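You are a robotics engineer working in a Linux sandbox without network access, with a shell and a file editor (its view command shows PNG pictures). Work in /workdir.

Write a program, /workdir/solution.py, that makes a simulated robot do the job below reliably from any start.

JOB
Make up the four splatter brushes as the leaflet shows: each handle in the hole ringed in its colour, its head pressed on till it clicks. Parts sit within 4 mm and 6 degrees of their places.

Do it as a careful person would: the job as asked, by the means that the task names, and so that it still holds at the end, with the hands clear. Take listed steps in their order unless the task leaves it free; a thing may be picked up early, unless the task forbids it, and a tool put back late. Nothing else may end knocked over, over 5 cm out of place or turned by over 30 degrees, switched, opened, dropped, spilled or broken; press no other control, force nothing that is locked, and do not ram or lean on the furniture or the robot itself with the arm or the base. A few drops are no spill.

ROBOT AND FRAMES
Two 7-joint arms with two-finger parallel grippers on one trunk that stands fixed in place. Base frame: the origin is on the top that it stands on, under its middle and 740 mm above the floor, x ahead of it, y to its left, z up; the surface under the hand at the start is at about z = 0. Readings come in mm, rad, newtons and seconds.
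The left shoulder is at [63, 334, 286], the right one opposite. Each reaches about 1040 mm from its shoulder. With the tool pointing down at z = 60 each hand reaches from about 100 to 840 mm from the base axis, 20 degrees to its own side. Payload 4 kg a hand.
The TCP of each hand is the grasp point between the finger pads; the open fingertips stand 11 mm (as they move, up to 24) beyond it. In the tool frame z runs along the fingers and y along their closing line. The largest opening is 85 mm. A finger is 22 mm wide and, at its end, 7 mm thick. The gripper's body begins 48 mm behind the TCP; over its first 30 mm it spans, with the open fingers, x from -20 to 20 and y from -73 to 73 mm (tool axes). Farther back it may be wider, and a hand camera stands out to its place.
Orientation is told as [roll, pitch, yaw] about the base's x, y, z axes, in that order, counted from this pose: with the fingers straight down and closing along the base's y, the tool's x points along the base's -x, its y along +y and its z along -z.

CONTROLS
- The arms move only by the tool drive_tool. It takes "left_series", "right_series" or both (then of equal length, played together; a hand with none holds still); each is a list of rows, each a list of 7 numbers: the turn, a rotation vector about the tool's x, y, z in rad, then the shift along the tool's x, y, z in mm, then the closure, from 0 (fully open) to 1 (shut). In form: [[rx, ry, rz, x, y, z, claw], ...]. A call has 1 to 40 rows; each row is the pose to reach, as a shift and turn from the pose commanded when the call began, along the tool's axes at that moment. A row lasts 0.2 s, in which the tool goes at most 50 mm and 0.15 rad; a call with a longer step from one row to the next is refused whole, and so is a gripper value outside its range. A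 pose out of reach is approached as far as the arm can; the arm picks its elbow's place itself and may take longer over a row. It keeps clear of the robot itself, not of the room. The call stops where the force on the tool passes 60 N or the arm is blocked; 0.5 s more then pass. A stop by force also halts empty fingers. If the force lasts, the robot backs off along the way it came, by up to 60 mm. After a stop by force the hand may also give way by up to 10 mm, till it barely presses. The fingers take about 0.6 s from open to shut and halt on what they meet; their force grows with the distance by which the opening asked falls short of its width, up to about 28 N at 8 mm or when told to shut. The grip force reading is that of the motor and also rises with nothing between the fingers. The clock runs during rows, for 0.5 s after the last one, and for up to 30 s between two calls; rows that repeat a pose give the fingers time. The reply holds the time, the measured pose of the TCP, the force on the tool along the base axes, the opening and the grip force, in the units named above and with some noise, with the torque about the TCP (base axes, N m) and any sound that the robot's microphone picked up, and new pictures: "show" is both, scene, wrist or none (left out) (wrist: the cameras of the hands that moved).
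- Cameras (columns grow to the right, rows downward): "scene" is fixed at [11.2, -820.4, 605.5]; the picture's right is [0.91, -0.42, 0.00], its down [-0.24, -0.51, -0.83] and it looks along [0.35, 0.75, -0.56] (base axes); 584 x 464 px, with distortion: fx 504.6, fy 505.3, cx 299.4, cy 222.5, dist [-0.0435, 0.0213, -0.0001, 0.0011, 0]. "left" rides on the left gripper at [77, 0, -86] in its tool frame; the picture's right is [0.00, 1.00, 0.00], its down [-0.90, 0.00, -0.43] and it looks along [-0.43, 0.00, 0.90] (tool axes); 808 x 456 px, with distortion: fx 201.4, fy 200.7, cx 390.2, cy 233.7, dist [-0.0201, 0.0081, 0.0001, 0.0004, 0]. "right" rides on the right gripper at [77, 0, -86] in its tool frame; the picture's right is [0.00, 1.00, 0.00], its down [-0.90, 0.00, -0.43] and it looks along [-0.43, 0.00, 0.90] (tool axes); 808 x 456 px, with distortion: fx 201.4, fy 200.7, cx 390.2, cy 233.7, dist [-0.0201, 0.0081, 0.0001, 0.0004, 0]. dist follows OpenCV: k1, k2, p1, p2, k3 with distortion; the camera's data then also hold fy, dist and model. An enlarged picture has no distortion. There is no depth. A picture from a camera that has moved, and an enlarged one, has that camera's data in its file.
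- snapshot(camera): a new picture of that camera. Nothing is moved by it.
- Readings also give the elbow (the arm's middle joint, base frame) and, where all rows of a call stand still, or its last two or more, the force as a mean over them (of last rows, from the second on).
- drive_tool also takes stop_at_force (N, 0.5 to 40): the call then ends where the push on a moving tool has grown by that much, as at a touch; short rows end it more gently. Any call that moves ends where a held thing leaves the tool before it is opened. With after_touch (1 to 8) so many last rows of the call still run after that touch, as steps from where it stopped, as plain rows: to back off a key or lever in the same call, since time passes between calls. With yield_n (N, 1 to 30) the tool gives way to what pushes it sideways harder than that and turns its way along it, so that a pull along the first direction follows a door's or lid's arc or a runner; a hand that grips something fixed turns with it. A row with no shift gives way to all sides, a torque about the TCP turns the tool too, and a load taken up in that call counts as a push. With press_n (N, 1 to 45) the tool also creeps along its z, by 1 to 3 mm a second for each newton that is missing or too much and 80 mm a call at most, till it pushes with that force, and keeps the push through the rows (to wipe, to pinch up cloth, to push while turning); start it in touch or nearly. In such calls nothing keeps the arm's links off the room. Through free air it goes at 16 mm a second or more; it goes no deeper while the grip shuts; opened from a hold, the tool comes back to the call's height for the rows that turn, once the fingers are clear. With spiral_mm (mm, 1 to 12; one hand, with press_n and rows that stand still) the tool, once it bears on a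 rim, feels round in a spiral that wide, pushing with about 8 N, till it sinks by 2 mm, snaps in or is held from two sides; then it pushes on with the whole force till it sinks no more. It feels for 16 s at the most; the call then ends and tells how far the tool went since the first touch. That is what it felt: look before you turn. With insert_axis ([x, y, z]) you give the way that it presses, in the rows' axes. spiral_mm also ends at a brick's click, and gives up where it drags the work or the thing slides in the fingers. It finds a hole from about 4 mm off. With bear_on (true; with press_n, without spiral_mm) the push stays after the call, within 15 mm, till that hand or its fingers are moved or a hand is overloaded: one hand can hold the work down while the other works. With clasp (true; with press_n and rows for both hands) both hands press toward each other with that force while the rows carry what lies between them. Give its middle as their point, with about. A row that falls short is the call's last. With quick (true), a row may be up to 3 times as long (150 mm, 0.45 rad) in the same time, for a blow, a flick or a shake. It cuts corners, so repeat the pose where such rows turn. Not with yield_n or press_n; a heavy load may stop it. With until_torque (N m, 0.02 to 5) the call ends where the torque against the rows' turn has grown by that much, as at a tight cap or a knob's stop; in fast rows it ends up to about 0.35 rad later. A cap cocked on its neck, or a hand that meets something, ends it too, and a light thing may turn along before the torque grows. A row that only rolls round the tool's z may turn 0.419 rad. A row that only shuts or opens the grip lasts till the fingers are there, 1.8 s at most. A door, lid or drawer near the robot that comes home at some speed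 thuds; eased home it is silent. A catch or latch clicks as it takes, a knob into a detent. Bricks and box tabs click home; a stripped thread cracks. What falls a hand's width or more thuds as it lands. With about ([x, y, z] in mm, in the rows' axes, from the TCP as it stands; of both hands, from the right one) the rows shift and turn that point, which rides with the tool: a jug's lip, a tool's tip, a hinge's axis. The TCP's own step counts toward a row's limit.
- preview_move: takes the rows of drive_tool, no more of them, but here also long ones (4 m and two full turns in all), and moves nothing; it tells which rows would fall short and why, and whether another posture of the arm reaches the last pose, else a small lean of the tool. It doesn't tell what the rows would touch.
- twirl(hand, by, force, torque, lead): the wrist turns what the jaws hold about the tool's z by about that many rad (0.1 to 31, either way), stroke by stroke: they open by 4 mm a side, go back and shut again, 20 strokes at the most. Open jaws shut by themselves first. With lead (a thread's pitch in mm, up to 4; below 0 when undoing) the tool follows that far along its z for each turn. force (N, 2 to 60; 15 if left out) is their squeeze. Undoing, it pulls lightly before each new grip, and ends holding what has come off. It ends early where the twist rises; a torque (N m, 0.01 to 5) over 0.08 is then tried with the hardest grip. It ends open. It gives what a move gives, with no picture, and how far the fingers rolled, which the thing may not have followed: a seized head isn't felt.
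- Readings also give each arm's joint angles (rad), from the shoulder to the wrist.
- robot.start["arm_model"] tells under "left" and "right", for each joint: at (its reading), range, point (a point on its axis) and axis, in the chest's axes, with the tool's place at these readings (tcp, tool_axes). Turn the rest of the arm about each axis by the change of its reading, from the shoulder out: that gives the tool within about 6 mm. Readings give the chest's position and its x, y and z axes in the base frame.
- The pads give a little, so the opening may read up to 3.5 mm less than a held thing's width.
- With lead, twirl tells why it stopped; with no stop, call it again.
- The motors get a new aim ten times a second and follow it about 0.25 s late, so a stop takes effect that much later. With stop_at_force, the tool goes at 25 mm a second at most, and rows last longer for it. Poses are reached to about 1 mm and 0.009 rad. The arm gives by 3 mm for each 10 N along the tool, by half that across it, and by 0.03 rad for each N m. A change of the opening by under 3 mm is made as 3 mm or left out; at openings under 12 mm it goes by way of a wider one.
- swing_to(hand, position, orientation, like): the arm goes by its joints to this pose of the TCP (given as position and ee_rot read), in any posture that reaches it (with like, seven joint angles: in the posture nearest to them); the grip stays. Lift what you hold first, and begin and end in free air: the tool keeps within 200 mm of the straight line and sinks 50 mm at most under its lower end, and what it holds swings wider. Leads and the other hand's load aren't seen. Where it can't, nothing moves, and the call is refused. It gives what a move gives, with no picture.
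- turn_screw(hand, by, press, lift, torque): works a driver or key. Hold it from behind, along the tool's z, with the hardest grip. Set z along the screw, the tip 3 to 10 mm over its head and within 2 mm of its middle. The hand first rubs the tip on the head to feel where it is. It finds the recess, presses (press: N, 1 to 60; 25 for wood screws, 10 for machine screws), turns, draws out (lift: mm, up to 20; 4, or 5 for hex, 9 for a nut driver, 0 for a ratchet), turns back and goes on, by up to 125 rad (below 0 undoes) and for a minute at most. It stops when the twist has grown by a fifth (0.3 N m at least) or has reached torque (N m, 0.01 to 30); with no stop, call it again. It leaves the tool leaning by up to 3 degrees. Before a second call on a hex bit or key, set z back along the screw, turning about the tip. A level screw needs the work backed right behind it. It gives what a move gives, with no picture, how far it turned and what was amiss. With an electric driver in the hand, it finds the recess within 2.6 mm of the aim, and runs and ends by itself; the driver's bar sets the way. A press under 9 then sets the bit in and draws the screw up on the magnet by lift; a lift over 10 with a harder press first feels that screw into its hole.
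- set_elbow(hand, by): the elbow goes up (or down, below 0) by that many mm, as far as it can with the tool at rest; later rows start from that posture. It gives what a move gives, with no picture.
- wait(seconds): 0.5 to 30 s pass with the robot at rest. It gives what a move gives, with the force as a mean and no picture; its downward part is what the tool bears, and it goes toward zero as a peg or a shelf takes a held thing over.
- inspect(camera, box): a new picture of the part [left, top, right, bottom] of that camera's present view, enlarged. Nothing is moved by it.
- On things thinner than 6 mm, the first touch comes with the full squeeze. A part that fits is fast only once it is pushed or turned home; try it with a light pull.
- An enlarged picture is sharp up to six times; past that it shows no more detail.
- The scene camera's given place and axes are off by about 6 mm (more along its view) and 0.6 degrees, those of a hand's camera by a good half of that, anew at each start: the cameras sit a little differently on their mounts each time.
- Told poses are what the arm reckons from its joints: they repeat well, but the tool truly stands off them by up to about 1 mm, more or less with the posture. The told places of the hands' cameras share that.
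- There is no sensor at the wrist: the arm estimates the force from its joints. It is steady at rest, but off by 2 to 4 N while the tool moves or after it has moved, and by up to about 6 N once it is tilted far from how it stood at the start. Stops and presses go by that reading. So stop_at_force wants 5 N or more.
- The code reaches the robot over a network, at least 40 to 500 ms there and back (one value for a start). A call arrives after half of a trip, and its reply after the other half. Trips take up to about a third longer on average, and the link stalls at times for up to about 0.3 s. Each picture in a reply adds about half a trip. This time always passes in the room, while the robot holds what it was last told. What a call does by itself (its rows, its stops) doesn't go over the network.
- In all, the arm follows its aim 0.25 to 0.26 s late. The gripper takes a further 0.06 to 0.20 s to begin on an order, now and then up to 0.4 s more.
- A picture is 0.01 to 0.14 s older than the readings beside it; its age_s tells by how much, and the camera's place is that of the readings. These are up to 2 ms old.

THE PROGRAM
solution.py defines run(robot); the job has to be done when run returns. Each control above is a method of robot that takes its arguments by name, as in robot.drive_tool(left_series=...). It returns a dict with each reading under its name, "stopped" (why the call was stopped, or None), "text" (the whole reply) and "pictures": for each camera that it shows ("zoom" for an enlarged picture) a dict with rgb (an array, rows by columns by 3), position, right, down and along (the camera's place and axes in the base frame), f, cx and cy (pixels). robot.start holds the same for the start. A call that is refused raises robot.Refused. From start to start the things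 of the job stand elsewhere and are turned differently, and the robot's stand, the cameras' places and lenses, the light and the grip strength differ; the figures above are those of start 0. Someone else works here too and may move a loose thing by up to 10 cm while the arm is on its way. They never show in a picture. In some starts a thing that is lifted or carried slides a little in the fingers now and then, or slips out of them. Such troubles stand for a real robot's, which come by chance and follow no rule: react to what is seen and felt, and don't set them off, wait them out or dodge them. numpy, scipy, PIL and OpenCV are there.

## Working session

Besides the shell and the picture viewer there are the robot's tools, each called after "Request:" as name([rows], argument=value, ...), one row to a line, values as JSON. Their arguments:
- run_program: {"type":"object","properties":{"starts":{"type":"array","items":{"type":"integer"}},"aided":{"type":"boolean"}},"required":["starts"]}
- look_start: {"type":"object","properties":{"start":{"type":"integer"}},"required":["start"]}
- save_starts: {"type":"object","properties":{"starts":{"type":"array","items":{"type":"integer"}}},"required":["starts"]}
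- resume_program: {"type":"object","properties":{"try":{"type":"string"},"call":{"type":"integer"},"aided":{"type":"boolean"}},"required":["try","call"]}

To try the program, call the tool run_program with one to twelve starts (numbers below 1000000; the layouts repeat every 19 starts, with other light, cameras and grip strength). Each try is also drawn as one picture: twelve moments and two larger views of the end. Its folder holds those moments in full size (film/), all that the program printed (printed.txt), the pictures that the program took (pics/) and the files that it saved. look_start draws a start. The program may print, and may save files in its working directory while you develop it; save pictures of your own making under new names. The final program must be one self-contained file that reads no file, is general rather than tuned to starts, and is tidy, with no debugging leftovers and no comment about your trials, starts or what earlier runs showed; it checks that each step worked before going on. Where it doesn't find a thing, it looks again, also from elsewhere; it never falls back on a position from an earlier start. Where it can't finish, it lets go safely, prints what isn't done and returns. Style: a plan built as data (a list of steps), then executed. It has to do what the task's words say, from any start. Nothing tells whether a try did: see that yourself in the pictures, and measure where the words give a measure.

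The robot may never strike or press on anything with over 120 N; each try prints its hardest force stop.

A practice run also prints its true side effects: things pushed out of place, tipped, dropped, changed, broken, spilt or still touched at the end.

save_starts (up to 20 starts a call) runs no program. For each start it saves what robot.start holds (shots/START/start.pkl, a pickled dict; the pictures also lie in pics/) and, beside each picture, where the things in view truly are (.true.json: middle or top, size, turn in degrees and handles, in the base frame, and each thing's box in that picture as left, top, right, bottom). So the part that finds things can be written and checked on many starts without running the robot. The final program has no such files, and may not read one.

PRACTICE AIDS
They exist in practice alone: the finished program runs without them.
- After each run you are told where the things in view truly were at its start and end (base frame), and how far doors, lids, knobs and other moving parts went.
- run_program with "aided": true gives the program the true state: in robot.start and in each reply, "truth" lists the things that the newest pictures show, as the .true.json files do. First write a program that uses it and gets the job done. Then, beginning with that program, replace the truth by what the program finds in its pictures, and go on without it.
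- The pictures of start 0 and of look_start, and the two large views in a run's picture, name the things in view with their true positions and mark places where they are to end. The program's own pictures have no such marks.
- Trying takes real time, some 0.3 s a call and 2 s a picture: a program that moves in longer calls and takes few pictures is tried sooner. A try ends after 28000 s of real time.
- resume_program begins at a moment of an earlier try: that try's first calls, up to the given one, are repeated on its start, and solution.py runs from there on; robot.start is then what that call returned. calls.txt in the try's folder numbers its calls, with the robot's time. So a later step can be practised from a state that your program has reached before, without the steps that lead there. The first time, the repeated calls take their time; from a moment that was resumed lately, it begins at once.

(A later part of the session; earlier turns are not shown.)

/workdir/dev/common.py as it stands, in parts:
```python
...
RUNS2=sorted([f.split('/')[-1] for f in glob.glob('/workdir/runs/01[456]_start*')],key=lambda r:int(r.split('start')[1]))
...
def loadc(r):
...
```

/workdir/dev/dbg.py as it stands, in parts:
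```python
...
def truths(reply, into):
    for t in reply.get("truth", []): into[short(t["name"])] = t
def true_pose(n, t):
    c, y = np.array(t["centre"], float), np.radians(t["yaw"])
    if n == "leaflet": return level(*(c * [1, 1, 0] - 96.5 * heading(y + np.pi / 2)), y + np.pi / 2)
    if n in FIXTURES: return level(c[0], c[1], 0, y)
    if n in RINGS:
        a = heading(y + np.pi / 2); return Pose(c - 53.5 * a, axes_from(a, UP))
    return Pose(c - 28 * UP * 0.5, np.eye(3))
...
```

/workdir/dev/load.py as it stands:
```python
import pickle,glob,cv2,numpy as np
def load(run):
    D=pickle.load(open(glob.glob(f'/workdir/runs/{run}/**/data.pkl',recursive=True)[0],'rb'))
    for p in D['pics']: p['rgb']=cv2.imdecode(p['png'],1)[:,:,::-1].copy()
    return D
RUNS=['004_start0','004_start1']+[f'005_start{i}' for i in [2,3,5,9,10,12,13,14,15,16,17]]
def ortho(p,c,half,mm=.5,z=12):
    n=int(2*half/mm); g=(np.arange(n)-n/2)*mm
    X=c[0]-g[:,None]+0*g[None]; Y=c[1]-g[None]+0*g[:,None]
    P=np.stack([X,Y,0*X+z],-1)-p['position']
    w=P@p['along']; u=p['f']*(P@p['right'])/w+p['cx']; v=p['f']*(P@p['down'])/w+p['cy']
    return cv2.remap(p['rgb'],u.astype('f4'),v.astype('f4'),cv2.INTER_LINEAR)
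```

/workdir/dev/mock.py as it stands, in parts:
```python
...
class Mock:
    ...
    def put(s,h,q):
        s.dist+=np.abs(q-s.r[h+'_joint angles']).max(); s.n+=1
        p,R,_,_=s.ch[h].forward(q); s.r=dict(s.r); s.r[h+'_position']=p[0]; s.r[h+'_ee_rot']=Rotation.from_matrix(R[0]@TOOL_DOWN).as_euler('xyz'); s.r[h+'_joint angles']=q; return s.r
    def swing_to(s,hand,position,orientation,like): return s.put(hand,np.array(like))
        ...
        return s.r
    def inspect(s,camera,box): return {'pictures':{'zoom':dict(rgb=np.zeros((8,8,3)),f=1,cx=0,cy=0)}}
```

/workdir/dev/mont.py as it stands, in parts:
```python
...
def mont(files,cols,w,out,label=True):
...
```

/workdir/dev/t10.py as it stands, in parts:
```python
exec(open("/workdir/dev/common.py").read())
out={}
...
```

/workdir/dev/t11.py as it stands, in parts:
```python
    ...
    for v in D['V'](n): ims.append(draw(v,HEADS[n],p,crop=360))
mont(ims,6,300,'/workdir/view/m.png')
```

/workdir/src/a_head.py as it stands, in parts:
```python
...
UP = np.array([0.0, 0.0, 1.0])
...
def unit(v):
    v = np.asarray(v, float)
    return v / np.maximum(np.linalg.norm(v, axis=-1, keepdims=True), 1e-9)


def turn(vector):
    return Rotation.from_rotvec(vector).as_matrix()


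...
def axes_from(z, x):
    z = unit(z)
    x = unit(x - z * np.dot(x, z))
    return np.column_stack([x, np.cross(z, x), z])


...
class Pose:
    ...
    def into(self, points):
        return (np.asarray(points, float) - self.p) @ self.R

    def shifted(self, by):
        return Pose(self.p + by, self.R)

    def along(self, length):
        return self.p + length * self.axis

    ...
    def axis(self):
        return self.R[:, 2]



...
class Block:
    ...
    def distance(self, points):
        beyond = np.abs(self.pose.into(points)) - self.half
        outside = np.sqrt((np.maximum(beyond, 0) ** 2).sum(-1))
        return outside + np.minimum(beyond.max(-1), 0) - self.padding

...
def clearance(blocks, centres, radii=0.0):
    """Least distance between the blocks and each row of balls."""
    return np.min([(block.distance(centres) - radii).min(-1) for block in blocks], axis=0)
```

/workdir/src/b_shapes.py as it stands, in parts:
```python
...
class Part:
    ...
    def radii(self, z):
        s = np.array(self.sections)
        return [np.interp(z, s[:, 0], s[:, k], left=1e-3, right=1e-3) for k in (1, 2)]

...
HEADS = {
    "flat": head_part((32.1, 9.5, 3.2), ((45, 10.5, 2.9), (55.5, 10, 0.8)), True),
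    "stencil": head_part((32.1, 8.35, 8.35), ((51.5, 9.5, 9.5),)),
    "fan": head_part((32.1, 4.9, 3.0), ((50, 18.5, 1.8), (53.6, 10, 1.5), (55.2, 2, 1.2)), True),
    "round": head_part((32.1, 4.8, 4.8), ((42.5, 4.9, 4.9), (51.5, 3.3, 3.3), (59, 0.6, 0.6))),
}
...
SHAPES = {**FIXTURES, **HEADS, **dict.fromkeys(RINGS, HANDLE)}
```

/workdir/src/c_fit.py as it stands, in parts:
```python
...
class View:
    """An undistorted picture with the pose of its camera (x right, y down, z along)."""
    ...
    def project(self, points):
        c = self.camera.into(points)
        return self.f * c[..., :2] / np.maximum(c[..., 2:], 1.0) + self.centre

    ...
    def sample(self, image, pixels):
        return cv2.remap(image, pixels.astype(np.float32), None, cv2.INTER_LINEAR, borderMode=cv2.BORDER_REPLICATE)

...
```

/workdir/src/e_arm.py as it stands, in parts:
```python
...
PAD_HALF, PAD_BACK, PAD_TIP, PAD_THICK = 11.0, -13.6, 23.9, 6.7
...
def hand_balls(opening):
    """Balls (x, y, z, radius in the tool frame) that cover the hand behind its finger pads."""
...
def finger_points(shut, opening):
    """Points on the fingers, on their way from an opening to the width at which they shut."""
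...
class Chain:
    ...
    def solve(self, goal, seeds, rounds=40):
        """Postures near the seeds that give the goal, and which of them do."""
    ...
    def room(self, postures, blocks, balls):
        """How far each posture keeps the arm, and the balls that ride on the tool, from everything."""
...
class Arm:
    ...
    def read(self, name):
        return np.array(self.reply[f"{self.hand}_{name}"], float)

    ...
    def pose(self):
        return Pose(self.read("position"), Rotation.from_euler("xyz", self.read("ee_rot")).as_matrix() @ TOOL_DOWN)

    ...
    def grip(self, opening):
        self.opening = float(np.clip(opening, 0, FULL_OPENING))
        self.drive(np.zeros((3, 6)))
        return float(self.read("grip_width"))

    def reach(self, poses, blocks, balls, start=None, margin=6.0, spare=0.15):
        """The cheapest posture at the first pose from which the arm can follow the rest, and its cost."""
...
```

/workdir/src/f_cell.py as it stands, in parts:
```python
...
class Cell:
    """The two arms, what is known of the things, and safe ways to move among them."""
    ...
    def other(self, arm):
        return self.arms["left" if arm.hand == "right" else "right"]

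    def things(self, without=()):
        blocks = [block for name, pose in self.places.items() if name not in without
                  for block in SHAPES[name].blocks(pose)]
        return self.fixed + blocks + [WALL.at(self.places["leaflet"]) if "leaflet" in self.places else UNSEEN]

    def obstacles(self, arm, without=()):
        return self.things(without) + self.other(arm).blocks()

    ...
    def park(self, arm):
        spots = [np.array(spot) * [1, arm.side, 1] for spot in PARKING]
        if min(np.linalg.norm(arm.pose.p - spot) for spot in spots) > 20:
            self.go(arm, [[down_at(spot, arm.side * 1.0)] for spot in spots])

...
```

```bash
cd /workdir && cat > src/g_holds.py <<'E'


# ---------------------------------------------------------------- ways to hold a part

@dataclass(frozen=True)
class Grip:
    """A family of holds, each entry from the best choice to the worst.

    slants: degrees between the fingers and the part's axis, and whether the camera is on the
    side of its upper (1) or lower (-1) end; depths: how far the pads reach past the axis;
    fronts: how far they stay from the lower end; rolls: degrees about the axis from straight above.
    """
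    slants: tuple
    depths: tuple
    fronts: tuple
    openings: tuple
    rolls: tuple = (0, 10, -10, 20, -20, 32, -32)

    def holds(self, pose):
        """(cost, opening, tool pose) of each hold on a part."""
        above = unit(UP - pose.axis[2] * pose.axis) if pose.axis[2] < 0.9 else pose.R[:, 0]
        for choice in itertools.product(*map(enumerate, (self.slants, self.depths, self.fronts, self.openings, self.rolls))):
            ranks, ((slant, camera), depth, front, opening, roll) = zip(*choice)
            out = turn(np.radians(roll) * pose.axis) @ above
            sin, cos = np.sin(np.radians(slant)), np.cos(np.radians(slant))
            R = axes_from(-cos * pose.axis - sin * out, camera * (sin * pose.axis - cos * out))
            tips = pose.along(front + PAD_HALF * sin) + (PAD_HALF * abs(cos) - depth) * out
            yield np.dot(ranks, (0.3, 0.8, 0.4, 1.2, 0.25)), opening, Pose(tips - PAD_TIP * R[:, 2], R)


HANDLE_GRIP = Grip(((45, -1), (52, -1), (38, -1), (60, 1), (70, 1)), (11, 8, 5.5, 4), (54, 47, 61, 40, 70), (28, 21))
RAISING_GRIP = Grip(((60, 1), (55, 1), (65, 1), (45, -1), (40, -1)), (6.5, 5.5, 4.5, 3.5), (2.5, 4.5), (28, 23))
FREEING_GRIP = Grip(tuple(itertools.product((90, 70, 110, 125), (1, -1))), (5, 3.5, 2.5), (0, -8, 8, -16, 16, 24), (28, 23))
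BLADE_GRIP = Grip(((0, 1),), (PAD_HALF,), (6,), (32, 24), (0, 180))
CROWN_GRIP = replace(BLADE_GRIP, rolls=tuple(range(0, 360, 45)))


def free_holds(grip, part, pose, blocks):
    """The holds on a part that the hand can come down to without touching anything else, best first."""
    blocks = [block for block in blocks if block.distance(pose.p) < 350]
    near = [block for block in blocks if block.distance(pose.along(part.length / 2)) < 90]
    width = 2 * part.radii(12.0)[1]
    bodies = {opening: (hand_balls(opening), finger_points(width, opening)) for opening in grip.openings}
    backs = np.array([0, 5, 12, 25, 45])[:, None, None] * UP
    found = []
    for cost, opening, tool in grip.holds(pose):
        balls, points = bodies[opening]
        gap = clearance(near, tool.out(points - backs)).min()
        if gap > 0.8 and clearance(blocks, tool.out(balls[:, :3] - backs), balls[:, 3]).min() > 3:
            found.append((cost + 2 * max(2 - gap, 0), opening, tool))
    return sorted(found, key=lambda hold: hold[0])
E
cat > dev/t14.py <<'E'
exec(open("/workdir/dev/mock.py").read())
H={}
for k in (0,1): H.update(pickle.load(open(f'/workdir/dev/heads{k}.pk','rb')))
def world(i):
    m=Mock(i); cell=Cell(m); T={}; truths(m.start,T)
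    T=pickle.load(open(glob.glob(f'/workdir/runs/{RUNS2[i]}/**/data.pkl',recursive=True)[0],'rb'))['truth']
    cell.places={n:true_pose(n,t) for n,t in T.items() if n in SHAPES}
    for n in HEADS: cell.places[n]=Pose(*H[RUNS2[i],n][:2])
    return m,cell,T
if __name__=='__main__':
  for i in range(19):
    m,cell,T=world(i); R=cell.arms['right']; cell.park(cell.arms['left']); out='%2d'%i
    for n in HEADS:
        t0=time.time(); p=cell.places[n]
        hs=free_holds(RAISING_GRIP,HEADS[n],p,cell.things([n])); t1=time.time()-t0
        k=None
        for j,(c,o,tool) in enumerate(hs[:40]):
            R.opening=o
            q,cost=R.reach([tool.shifted(-60*tool.axis),tool],cell.obstacles(R,[n,'board'])[1:],R.balls()[:-4],margin=2)
            if q is not None: k=j; break
        out+=' | %s %3d'%(n[:3],len(hs))+(' #%d c%.1f ik%.1f'%(k,hs[k][0],cost) if k is not None else ' NONE')
    print(out,'%.1fs'%t1,flush=True)
E
cd dev && python t14.py
```

```text
 0 | fla  90 #0 c0.4 ik2.7 | ste 160 NONE | fan   0 NONE | rou 132 #0 c0.4 ik4.4 0.2s
 1 | fla  85 #0 c0.0 ik3.3 | ste  56 NONE | fan 192 NONE | rou 100 #0 c0.8 ik2.9 0.2s
 2 | fla 164 #0 c0.8 ik3.3 | ste 137 #0 c0.0 ik2.5 | fan 107 NONE | rou  13 #1 c4.1 ik7.8 0.3s
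 3 | fla  18 #0 c4.8 ik2.8 | ste 160 NONE | fan 189 #0 c0.0 ik3.0 | rou 198 #0 c0.0 ik1.2 0.3s
 4 | fla 193 #0 c0.8 ik4.9 | ste 354 #0 c0.0 ik3.7 | fan 193 #0 c0.8 ik4.1 | rou 112 #0 c0.0 ik2.5 0.4s
 5 | fla 144 #7 c1.3 ik5.8 | ste 340 #0 c0.0 ik2.5 | fan 103 #0 c0.8 ik4.4 | rou 124 #0 c1.7 ik2.2 0.2s
 6 | fla  71 #0 c0.4 ik3.3 | ste 176 NONE | fan  44 #1 c0.8 ik4.6 | rou 108 #0 c0.8 ik3.1 0.3s
 7 | fla   0 NONE | ste 194 #0 c0.0 ik3.6 | fan  66 NONE | rou 116 #0 c0.8 ik2.5 0.3s
 8 | fla  92 #0 c0.0 ik2.9 | ste 238 #0 c0.0 ik4.2 | fan  33 #0 c1.4 ik4.2 | rou 122 #1 c0.9 ik5.6 0.2s
 9 | fla   0 NONE | ste  53 NONE | fan 156 #3 c1.1 ik5.3 | rou 253 #1 c0.3 ik3.8 0.4s
10 | fla 130 #0 c0.4 ik3.3 | ste   0 NONE | fan 104 NONE | rou  68 #0 c0.8 ik2.8 0.2s
11 | fla 124 #0 c0.4 ik5.0 | ste 140 NONE | fan 106 NONE | rou 283 #0 c0.3 ik2.6 0.3s
12 | fla   0 NONE | ste 208 NONE | fan 128 NONE | rou 209 NONE 0.4s
13 | fla 127 #0 c0.3 ik3.6 | ste   6 #0 c5.0 ik3.1 | fan 124 #3 c0.9 ik8.3 | rou  80 #0 c0.6 ik3.3 0.4s
14 | fla 132 NONE | ste 175 #0 c0.0 ik3.4 | fan 297 #0 c0.0 ik1.7 | rou 112 NONE 0.4s
15 | fla   0 NONE | ste 180 #0 c0.0 ik1.8 | fan 114 NONE | rou 155 NONE 0.4s
16 | fla 205 #0 c0.3 ik4.3 | ste 255 #19 c2.0 ik8.3 | fan  45 #0 c0.9 ik7.7 | rou  76 #0 c2.8 ik2.9 0.2s
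17 | fla  82 #0 c0.0 ik4.2 | ste 381 #0 c0.0 ik5.2 | fan 143 #0 c0.0 ik3.3 | rou 330 #2 c0.5 ik4.2 0.4s
18 | fla 114 #0 c0.8 ik4.7 | ste 158 #10 c1.2 ik5.3 | fan  15 NONE | rou  93 NONE 0.3s
```

```bash
cd /workdir/dev && cat > t15.py <<'E'
__name__='x'
exec(open("/workdir/dev/t14.py").read())
for i,n in [(0,'stencil'),(1,'fan'),(2,'fan'),(12,'round'),(14,'flat'),(15,'round')]:
    m,cell,T=world(i); R=cell.arms['right']; cell.park(cell.arms['left']); p=cell.places[n]
    hs=free_holds(RAISING_GRIP,HEADS[n],p,cell.things([n]))
    print(i,n,p.p,p.axis, R.chain.low,R.chain.high)
    for c,o,tool in hs[:1]+hs[40:41]:
        q,ok=R.chain.solve(tool,R.rng.uniform(R.chain.low,R.chain.high,(300,7)))
        q=q[ok]; print('  z',tool.axis,'sol',len(q))
        if len(q):
            slack=np.minimum(q-R.chain.low,R.chain.high-q); room=R.chain.room(q,cell.obstacles(R,[n,'board'])[1:],R.balls()[:-4])
            print('   slack',slack.min(1).max(),'room',room.max(),q[slack.min(1).argmax()])
E
python t15.py
```

```text
0 stencil [ 410.34 -387.93   17.25] [-0.86  0.51 -0.01] [-3.05 -2.2  -3.05  0.03 -3.05 -2.04 -3.05] [3.05 2.2  3.05 2.53 3.05 2.04 3.05]
  z [ 0.44 -0.26 -0.86] sol 0
  z [ 0.37 -0.22 -0.9 ] sol 0
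1 fan [ 215.19 -152.06   22.08] [-0.53 -0.78 -0.33] [-3.05 -2.2  -3.05  0.03 -3.05 -2.04 -3.05] [3.05 2.2  3.05 2.53 3.05 2.04 3.05]
  z [ 0.55  0.54 -0.64] sol 0
  z [ 0.52  0.49 -0.7 ] sol 0
2 fan [ 340.96 -180.19   20.06] [-0.94  0.26 -0.2 ] [-3.05 -2.2  -3.05  0.03 -3.05 -2.04 -3.05] [3.05 2.2  3.05 2.53 3.05 2.04 3.05]
  z [ 0.64 -0.18 -0.75] sol 0
  z [ 0.85 -0.23 -0.48] sol 0
12 round [ 265.74 -286.93   21.2 ] [-0.92 -0.17 -0.35] [-3.05 -2.2  -3.05  0.03 -3.05 -2.04 -3.05] [3.05 2.2  3.05 2.53 3.05 2.04 3.05]
  z [ 0.76  0.14 -0.64] sol 0
  z [ 0.67  0.29 -0.69] sol 0
14 flat [ 481.45 -308.08   20.55] [-0.91 -0.35 -0.21] [-3.05 -2.2  -3.05  0.03 -3.05 -2.04 -3.05] [3.05 2.2  3.05 2.53 3.05 2.04 3.05]
  z [ 0.68  0.26 -0.68] sol 0
  z [ 0.62  0.24 -0.74] sol 0
15 round [ 331.87 -237.77   20.62] [-0.33 -0.93 -0.17] [-3.05 -2.2  -3.05  0.03 -3.05 -2.04 -3.05] [3.05 2.2  3.05 2.53 3.05 2.04 3.05]
  z [ 0.22  0.6  -0.77] sol 0
  z [ 0.29  0.81 -0.5 ] sol 16
   slack 0.12259661607017858 room 12.87366671822134 [-1.7   1.85 -1.28  2.41  1.31  0.71  0.78]
```

```bash
cd /workdir/dev && cat > t15.py <<'E'
__name__='x'
exec(open("/workdir/dev/t14.py").read())
for i in range(19):
    m,cell,T=world(i); out='%2d'%i
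    for n in HEADS:
        p=cell.places[n]; res=''
        for gname,g in (('raise',RAISING_GRIP),('free',FREEING_GRIP)):
            hs=free_holds(g,HEADS[n],p,cell.things([n]))
            for h in ('right','left'):
                A=cell.arms[h]; cell.park(cell.other(A))
                for j,(c,o,tool) in enumerate(hs[:25]):
                    A.opening=o
                    q,cost=A.reach([tool.shifted(-60*tool.axis),tool],cell.obstacles(A,[n,'board'])[1:],A.balls()[:-4],margin=2)
                    if q is not None: res+=' %s %s c%.1f ik%.1f'%(gname,h[0],c,cost); break
                A.opening=85
                if res: break
            if res: break
        if not res.startswith(' raise r'): out+=' | %s dip%d z%.1f'%(n,-np.degrees(np.arcsin(p.axis[2])),p.along(20)[2])+(res or ' NONE')
    print(out,flush=True)
E
python t15.py
```

```text
 0 | stencil dip0 z17.0 raise l c0.0 ik4.7 | fan dip21 z16.4 free r c0.0 ik2.8
 1 | stencil dip1 z17.2 free r c1.6 ik4.4 | fan dip19 z15.5 free l c0.4 ik5.5
 2 | fan dip11 z16.0 raise l c0.8 ik5.7
 3 | stencil dip0 z17.2 raise l c0.0 ik4.9
 4
 5
 6 | stencil dip0 z17.4 raise l c0.0 ik3.7
 7 | flat dip2 z8.6 free r c2.9 ik3.2 | fan dip12 z14.9 free r c1.2 ik3.7
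 8
 9 | flat dip8 z8.8 free r c1.6 ik3.9 | stencil dip12 z15.9 free l c0.0 ik4.3
10 | stencil dip0 z9.2 free r c5.3 ik3.9 | fan dip21 z16.1 free l c0.0 ik4.8
11 | stencil dip0 z8.7 raise l c0.0 ik4.8 | fan dip12 z15.8 free r c1.2 ik4.5
12 | flat dip10 z16.3 free r c0.0 ik3.1 | stencil dip1 z17.9 raise l c0.6 ik5.3 | fan dip0 z16.4 free r c0.4 ik4.4 | round dip20 z14.2 free l c1.2 ik4.5
13
14 | flat dip11 z16.4 free r c0.0 ik3.1 | round dip16 z15.5 raise l c1.1 ik6.0
15 | flat dip12 z8.5 free r c0.0 ik4.2 | fan dip19 z13.2 raise l c2.1 ik6.7 | round dip9 z17.2 free r c1.2 ik5.3
16
17
18 | fan dip21 z14.3 free r c0.2 ik3.8 | round dip9 z16.6 free r c1.2 ik2.9
```

```bash
cd /workdir/dev && cat > t16.py <<'E'
exec(open("/workdir/dev/common.py").read())
ims=[]
for r in RUNS2:
    D=loadc(r); T=D['truth']; L=true_pose('leaflet',T['leaflet'])
    V=D['V']('survey'); v=min(V,key=lambda v:abs(L.into(v.camera.p)[1]))
    u,w=np.meshgrid(np.linspace(215,-215,400),np.linspace(300,0,280))
    P=L.out(np.stack([w*np.sin(.47)+8,u,w*np.cos(.47)],-1))
    im=v.sample(v.rgb,v.project(P))[:,:,::-1].astype('u1').copy(); cv2.putText(im,r[9:],(3,14),0,.5,(0,0,255),1); ims.append(im)
mont(ims,5,400,'/workdir/view/m.png')
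E
python t16.py
```

```text
(no output)
```

View /workdir/view/m.png

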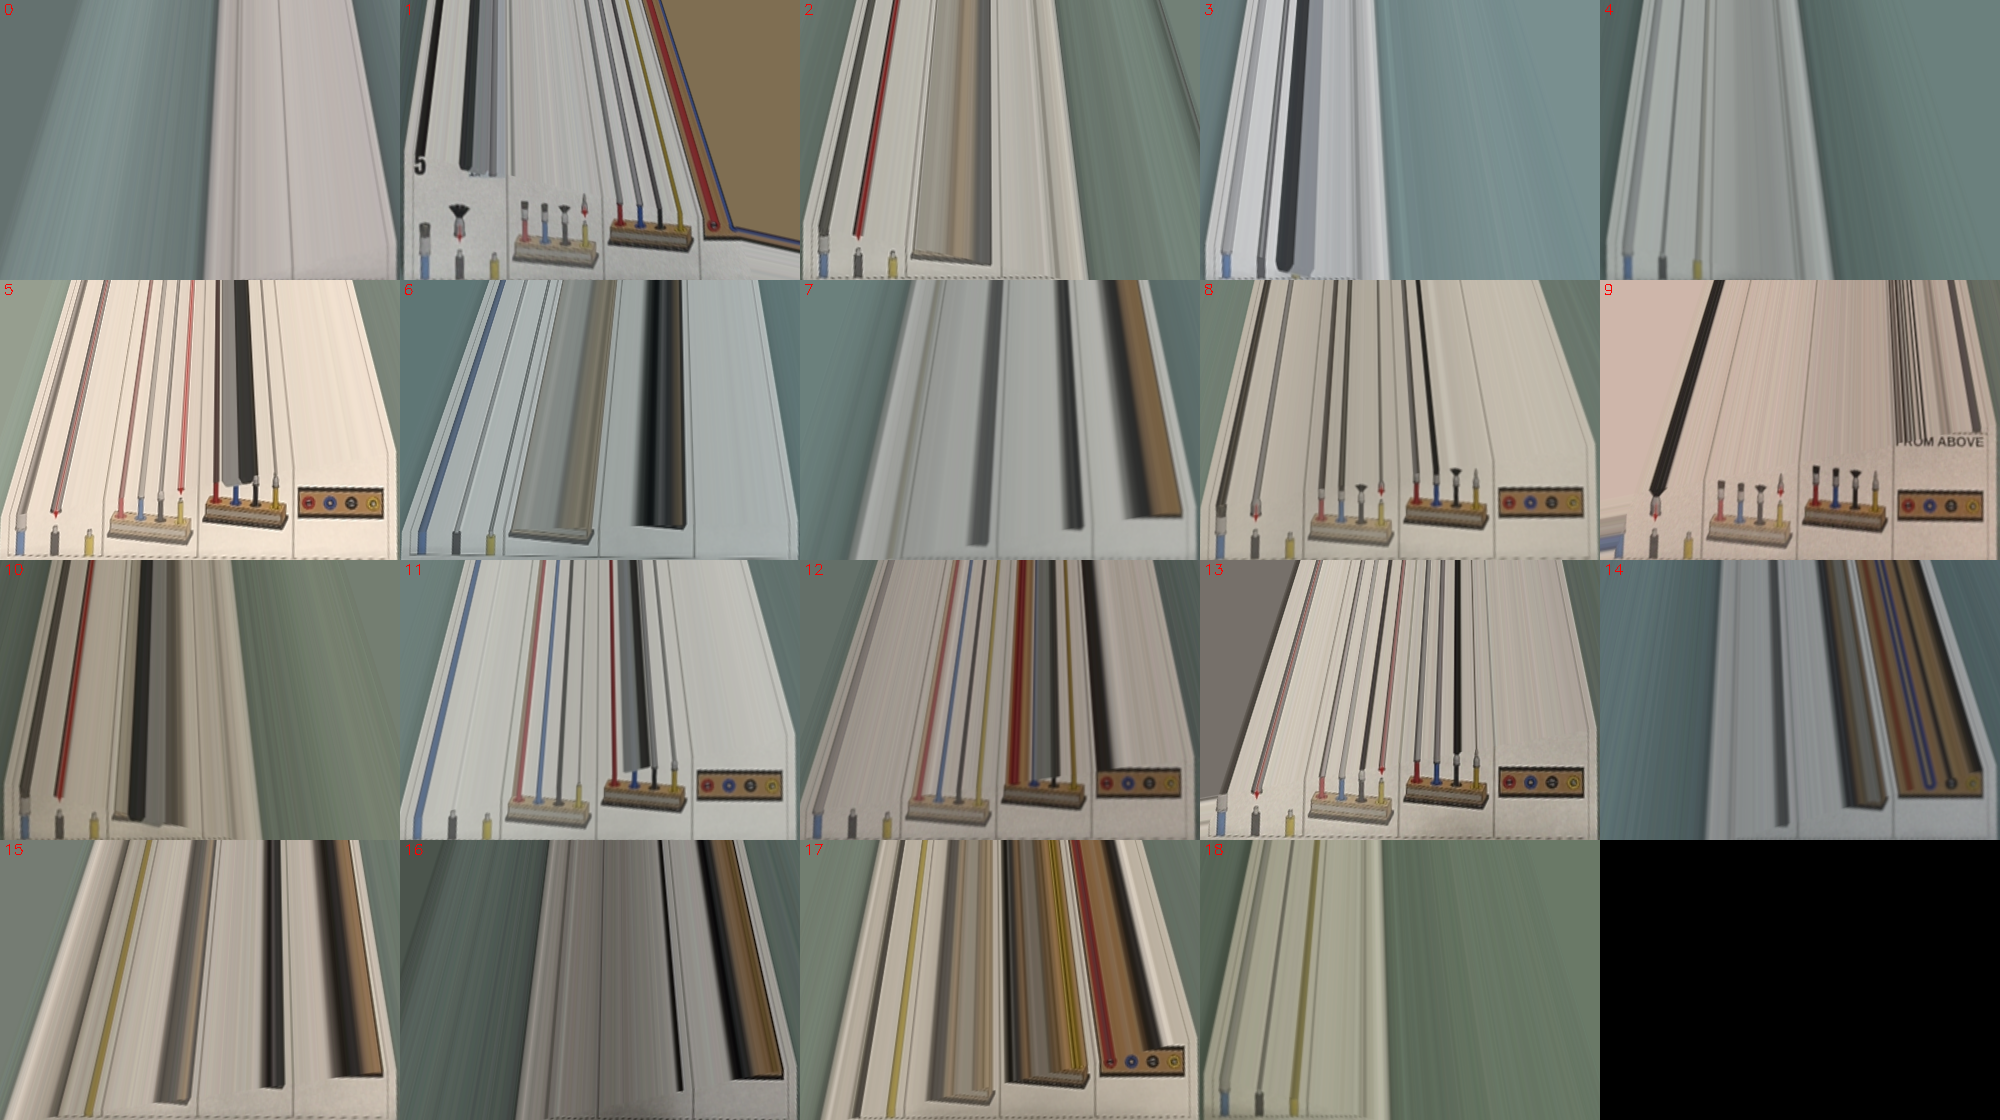

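```bash
cd /workdir/dev && cat > t16.py <<'E'
exec(open("/workdir/dev/mock.py").read())
ims=[]
for i in list(range(19))+[19]:
    m=Mock(i); T={}; truths(m.start,T); L=true_pose('leaflet',T['leaflet'])
    p=m.start['pictures']['scene']
    v=View(p,Pose(np.array(p['position']),np.array([p['right'],p['down'],p['along']]).T),None,[])
    u,w=np.meshgrid(np.linspace(225,-225,320),np.linspace(300,0,210))
    P=L.out(np.stack([w*np.sin(.47)+8,u,w*np.cos(.47)],-1))
    im=v.sample(v.rgb,v.project(P))[:,:,::-1].astype('u1').copy(); cv2.putText(im,str(i),(3,14),0,.5,(0,0,255),1); ims.append(im)
mont(ims,5,320,'/workdir/view/m.png')
E
python t16.py
```

```text
(no output)
```

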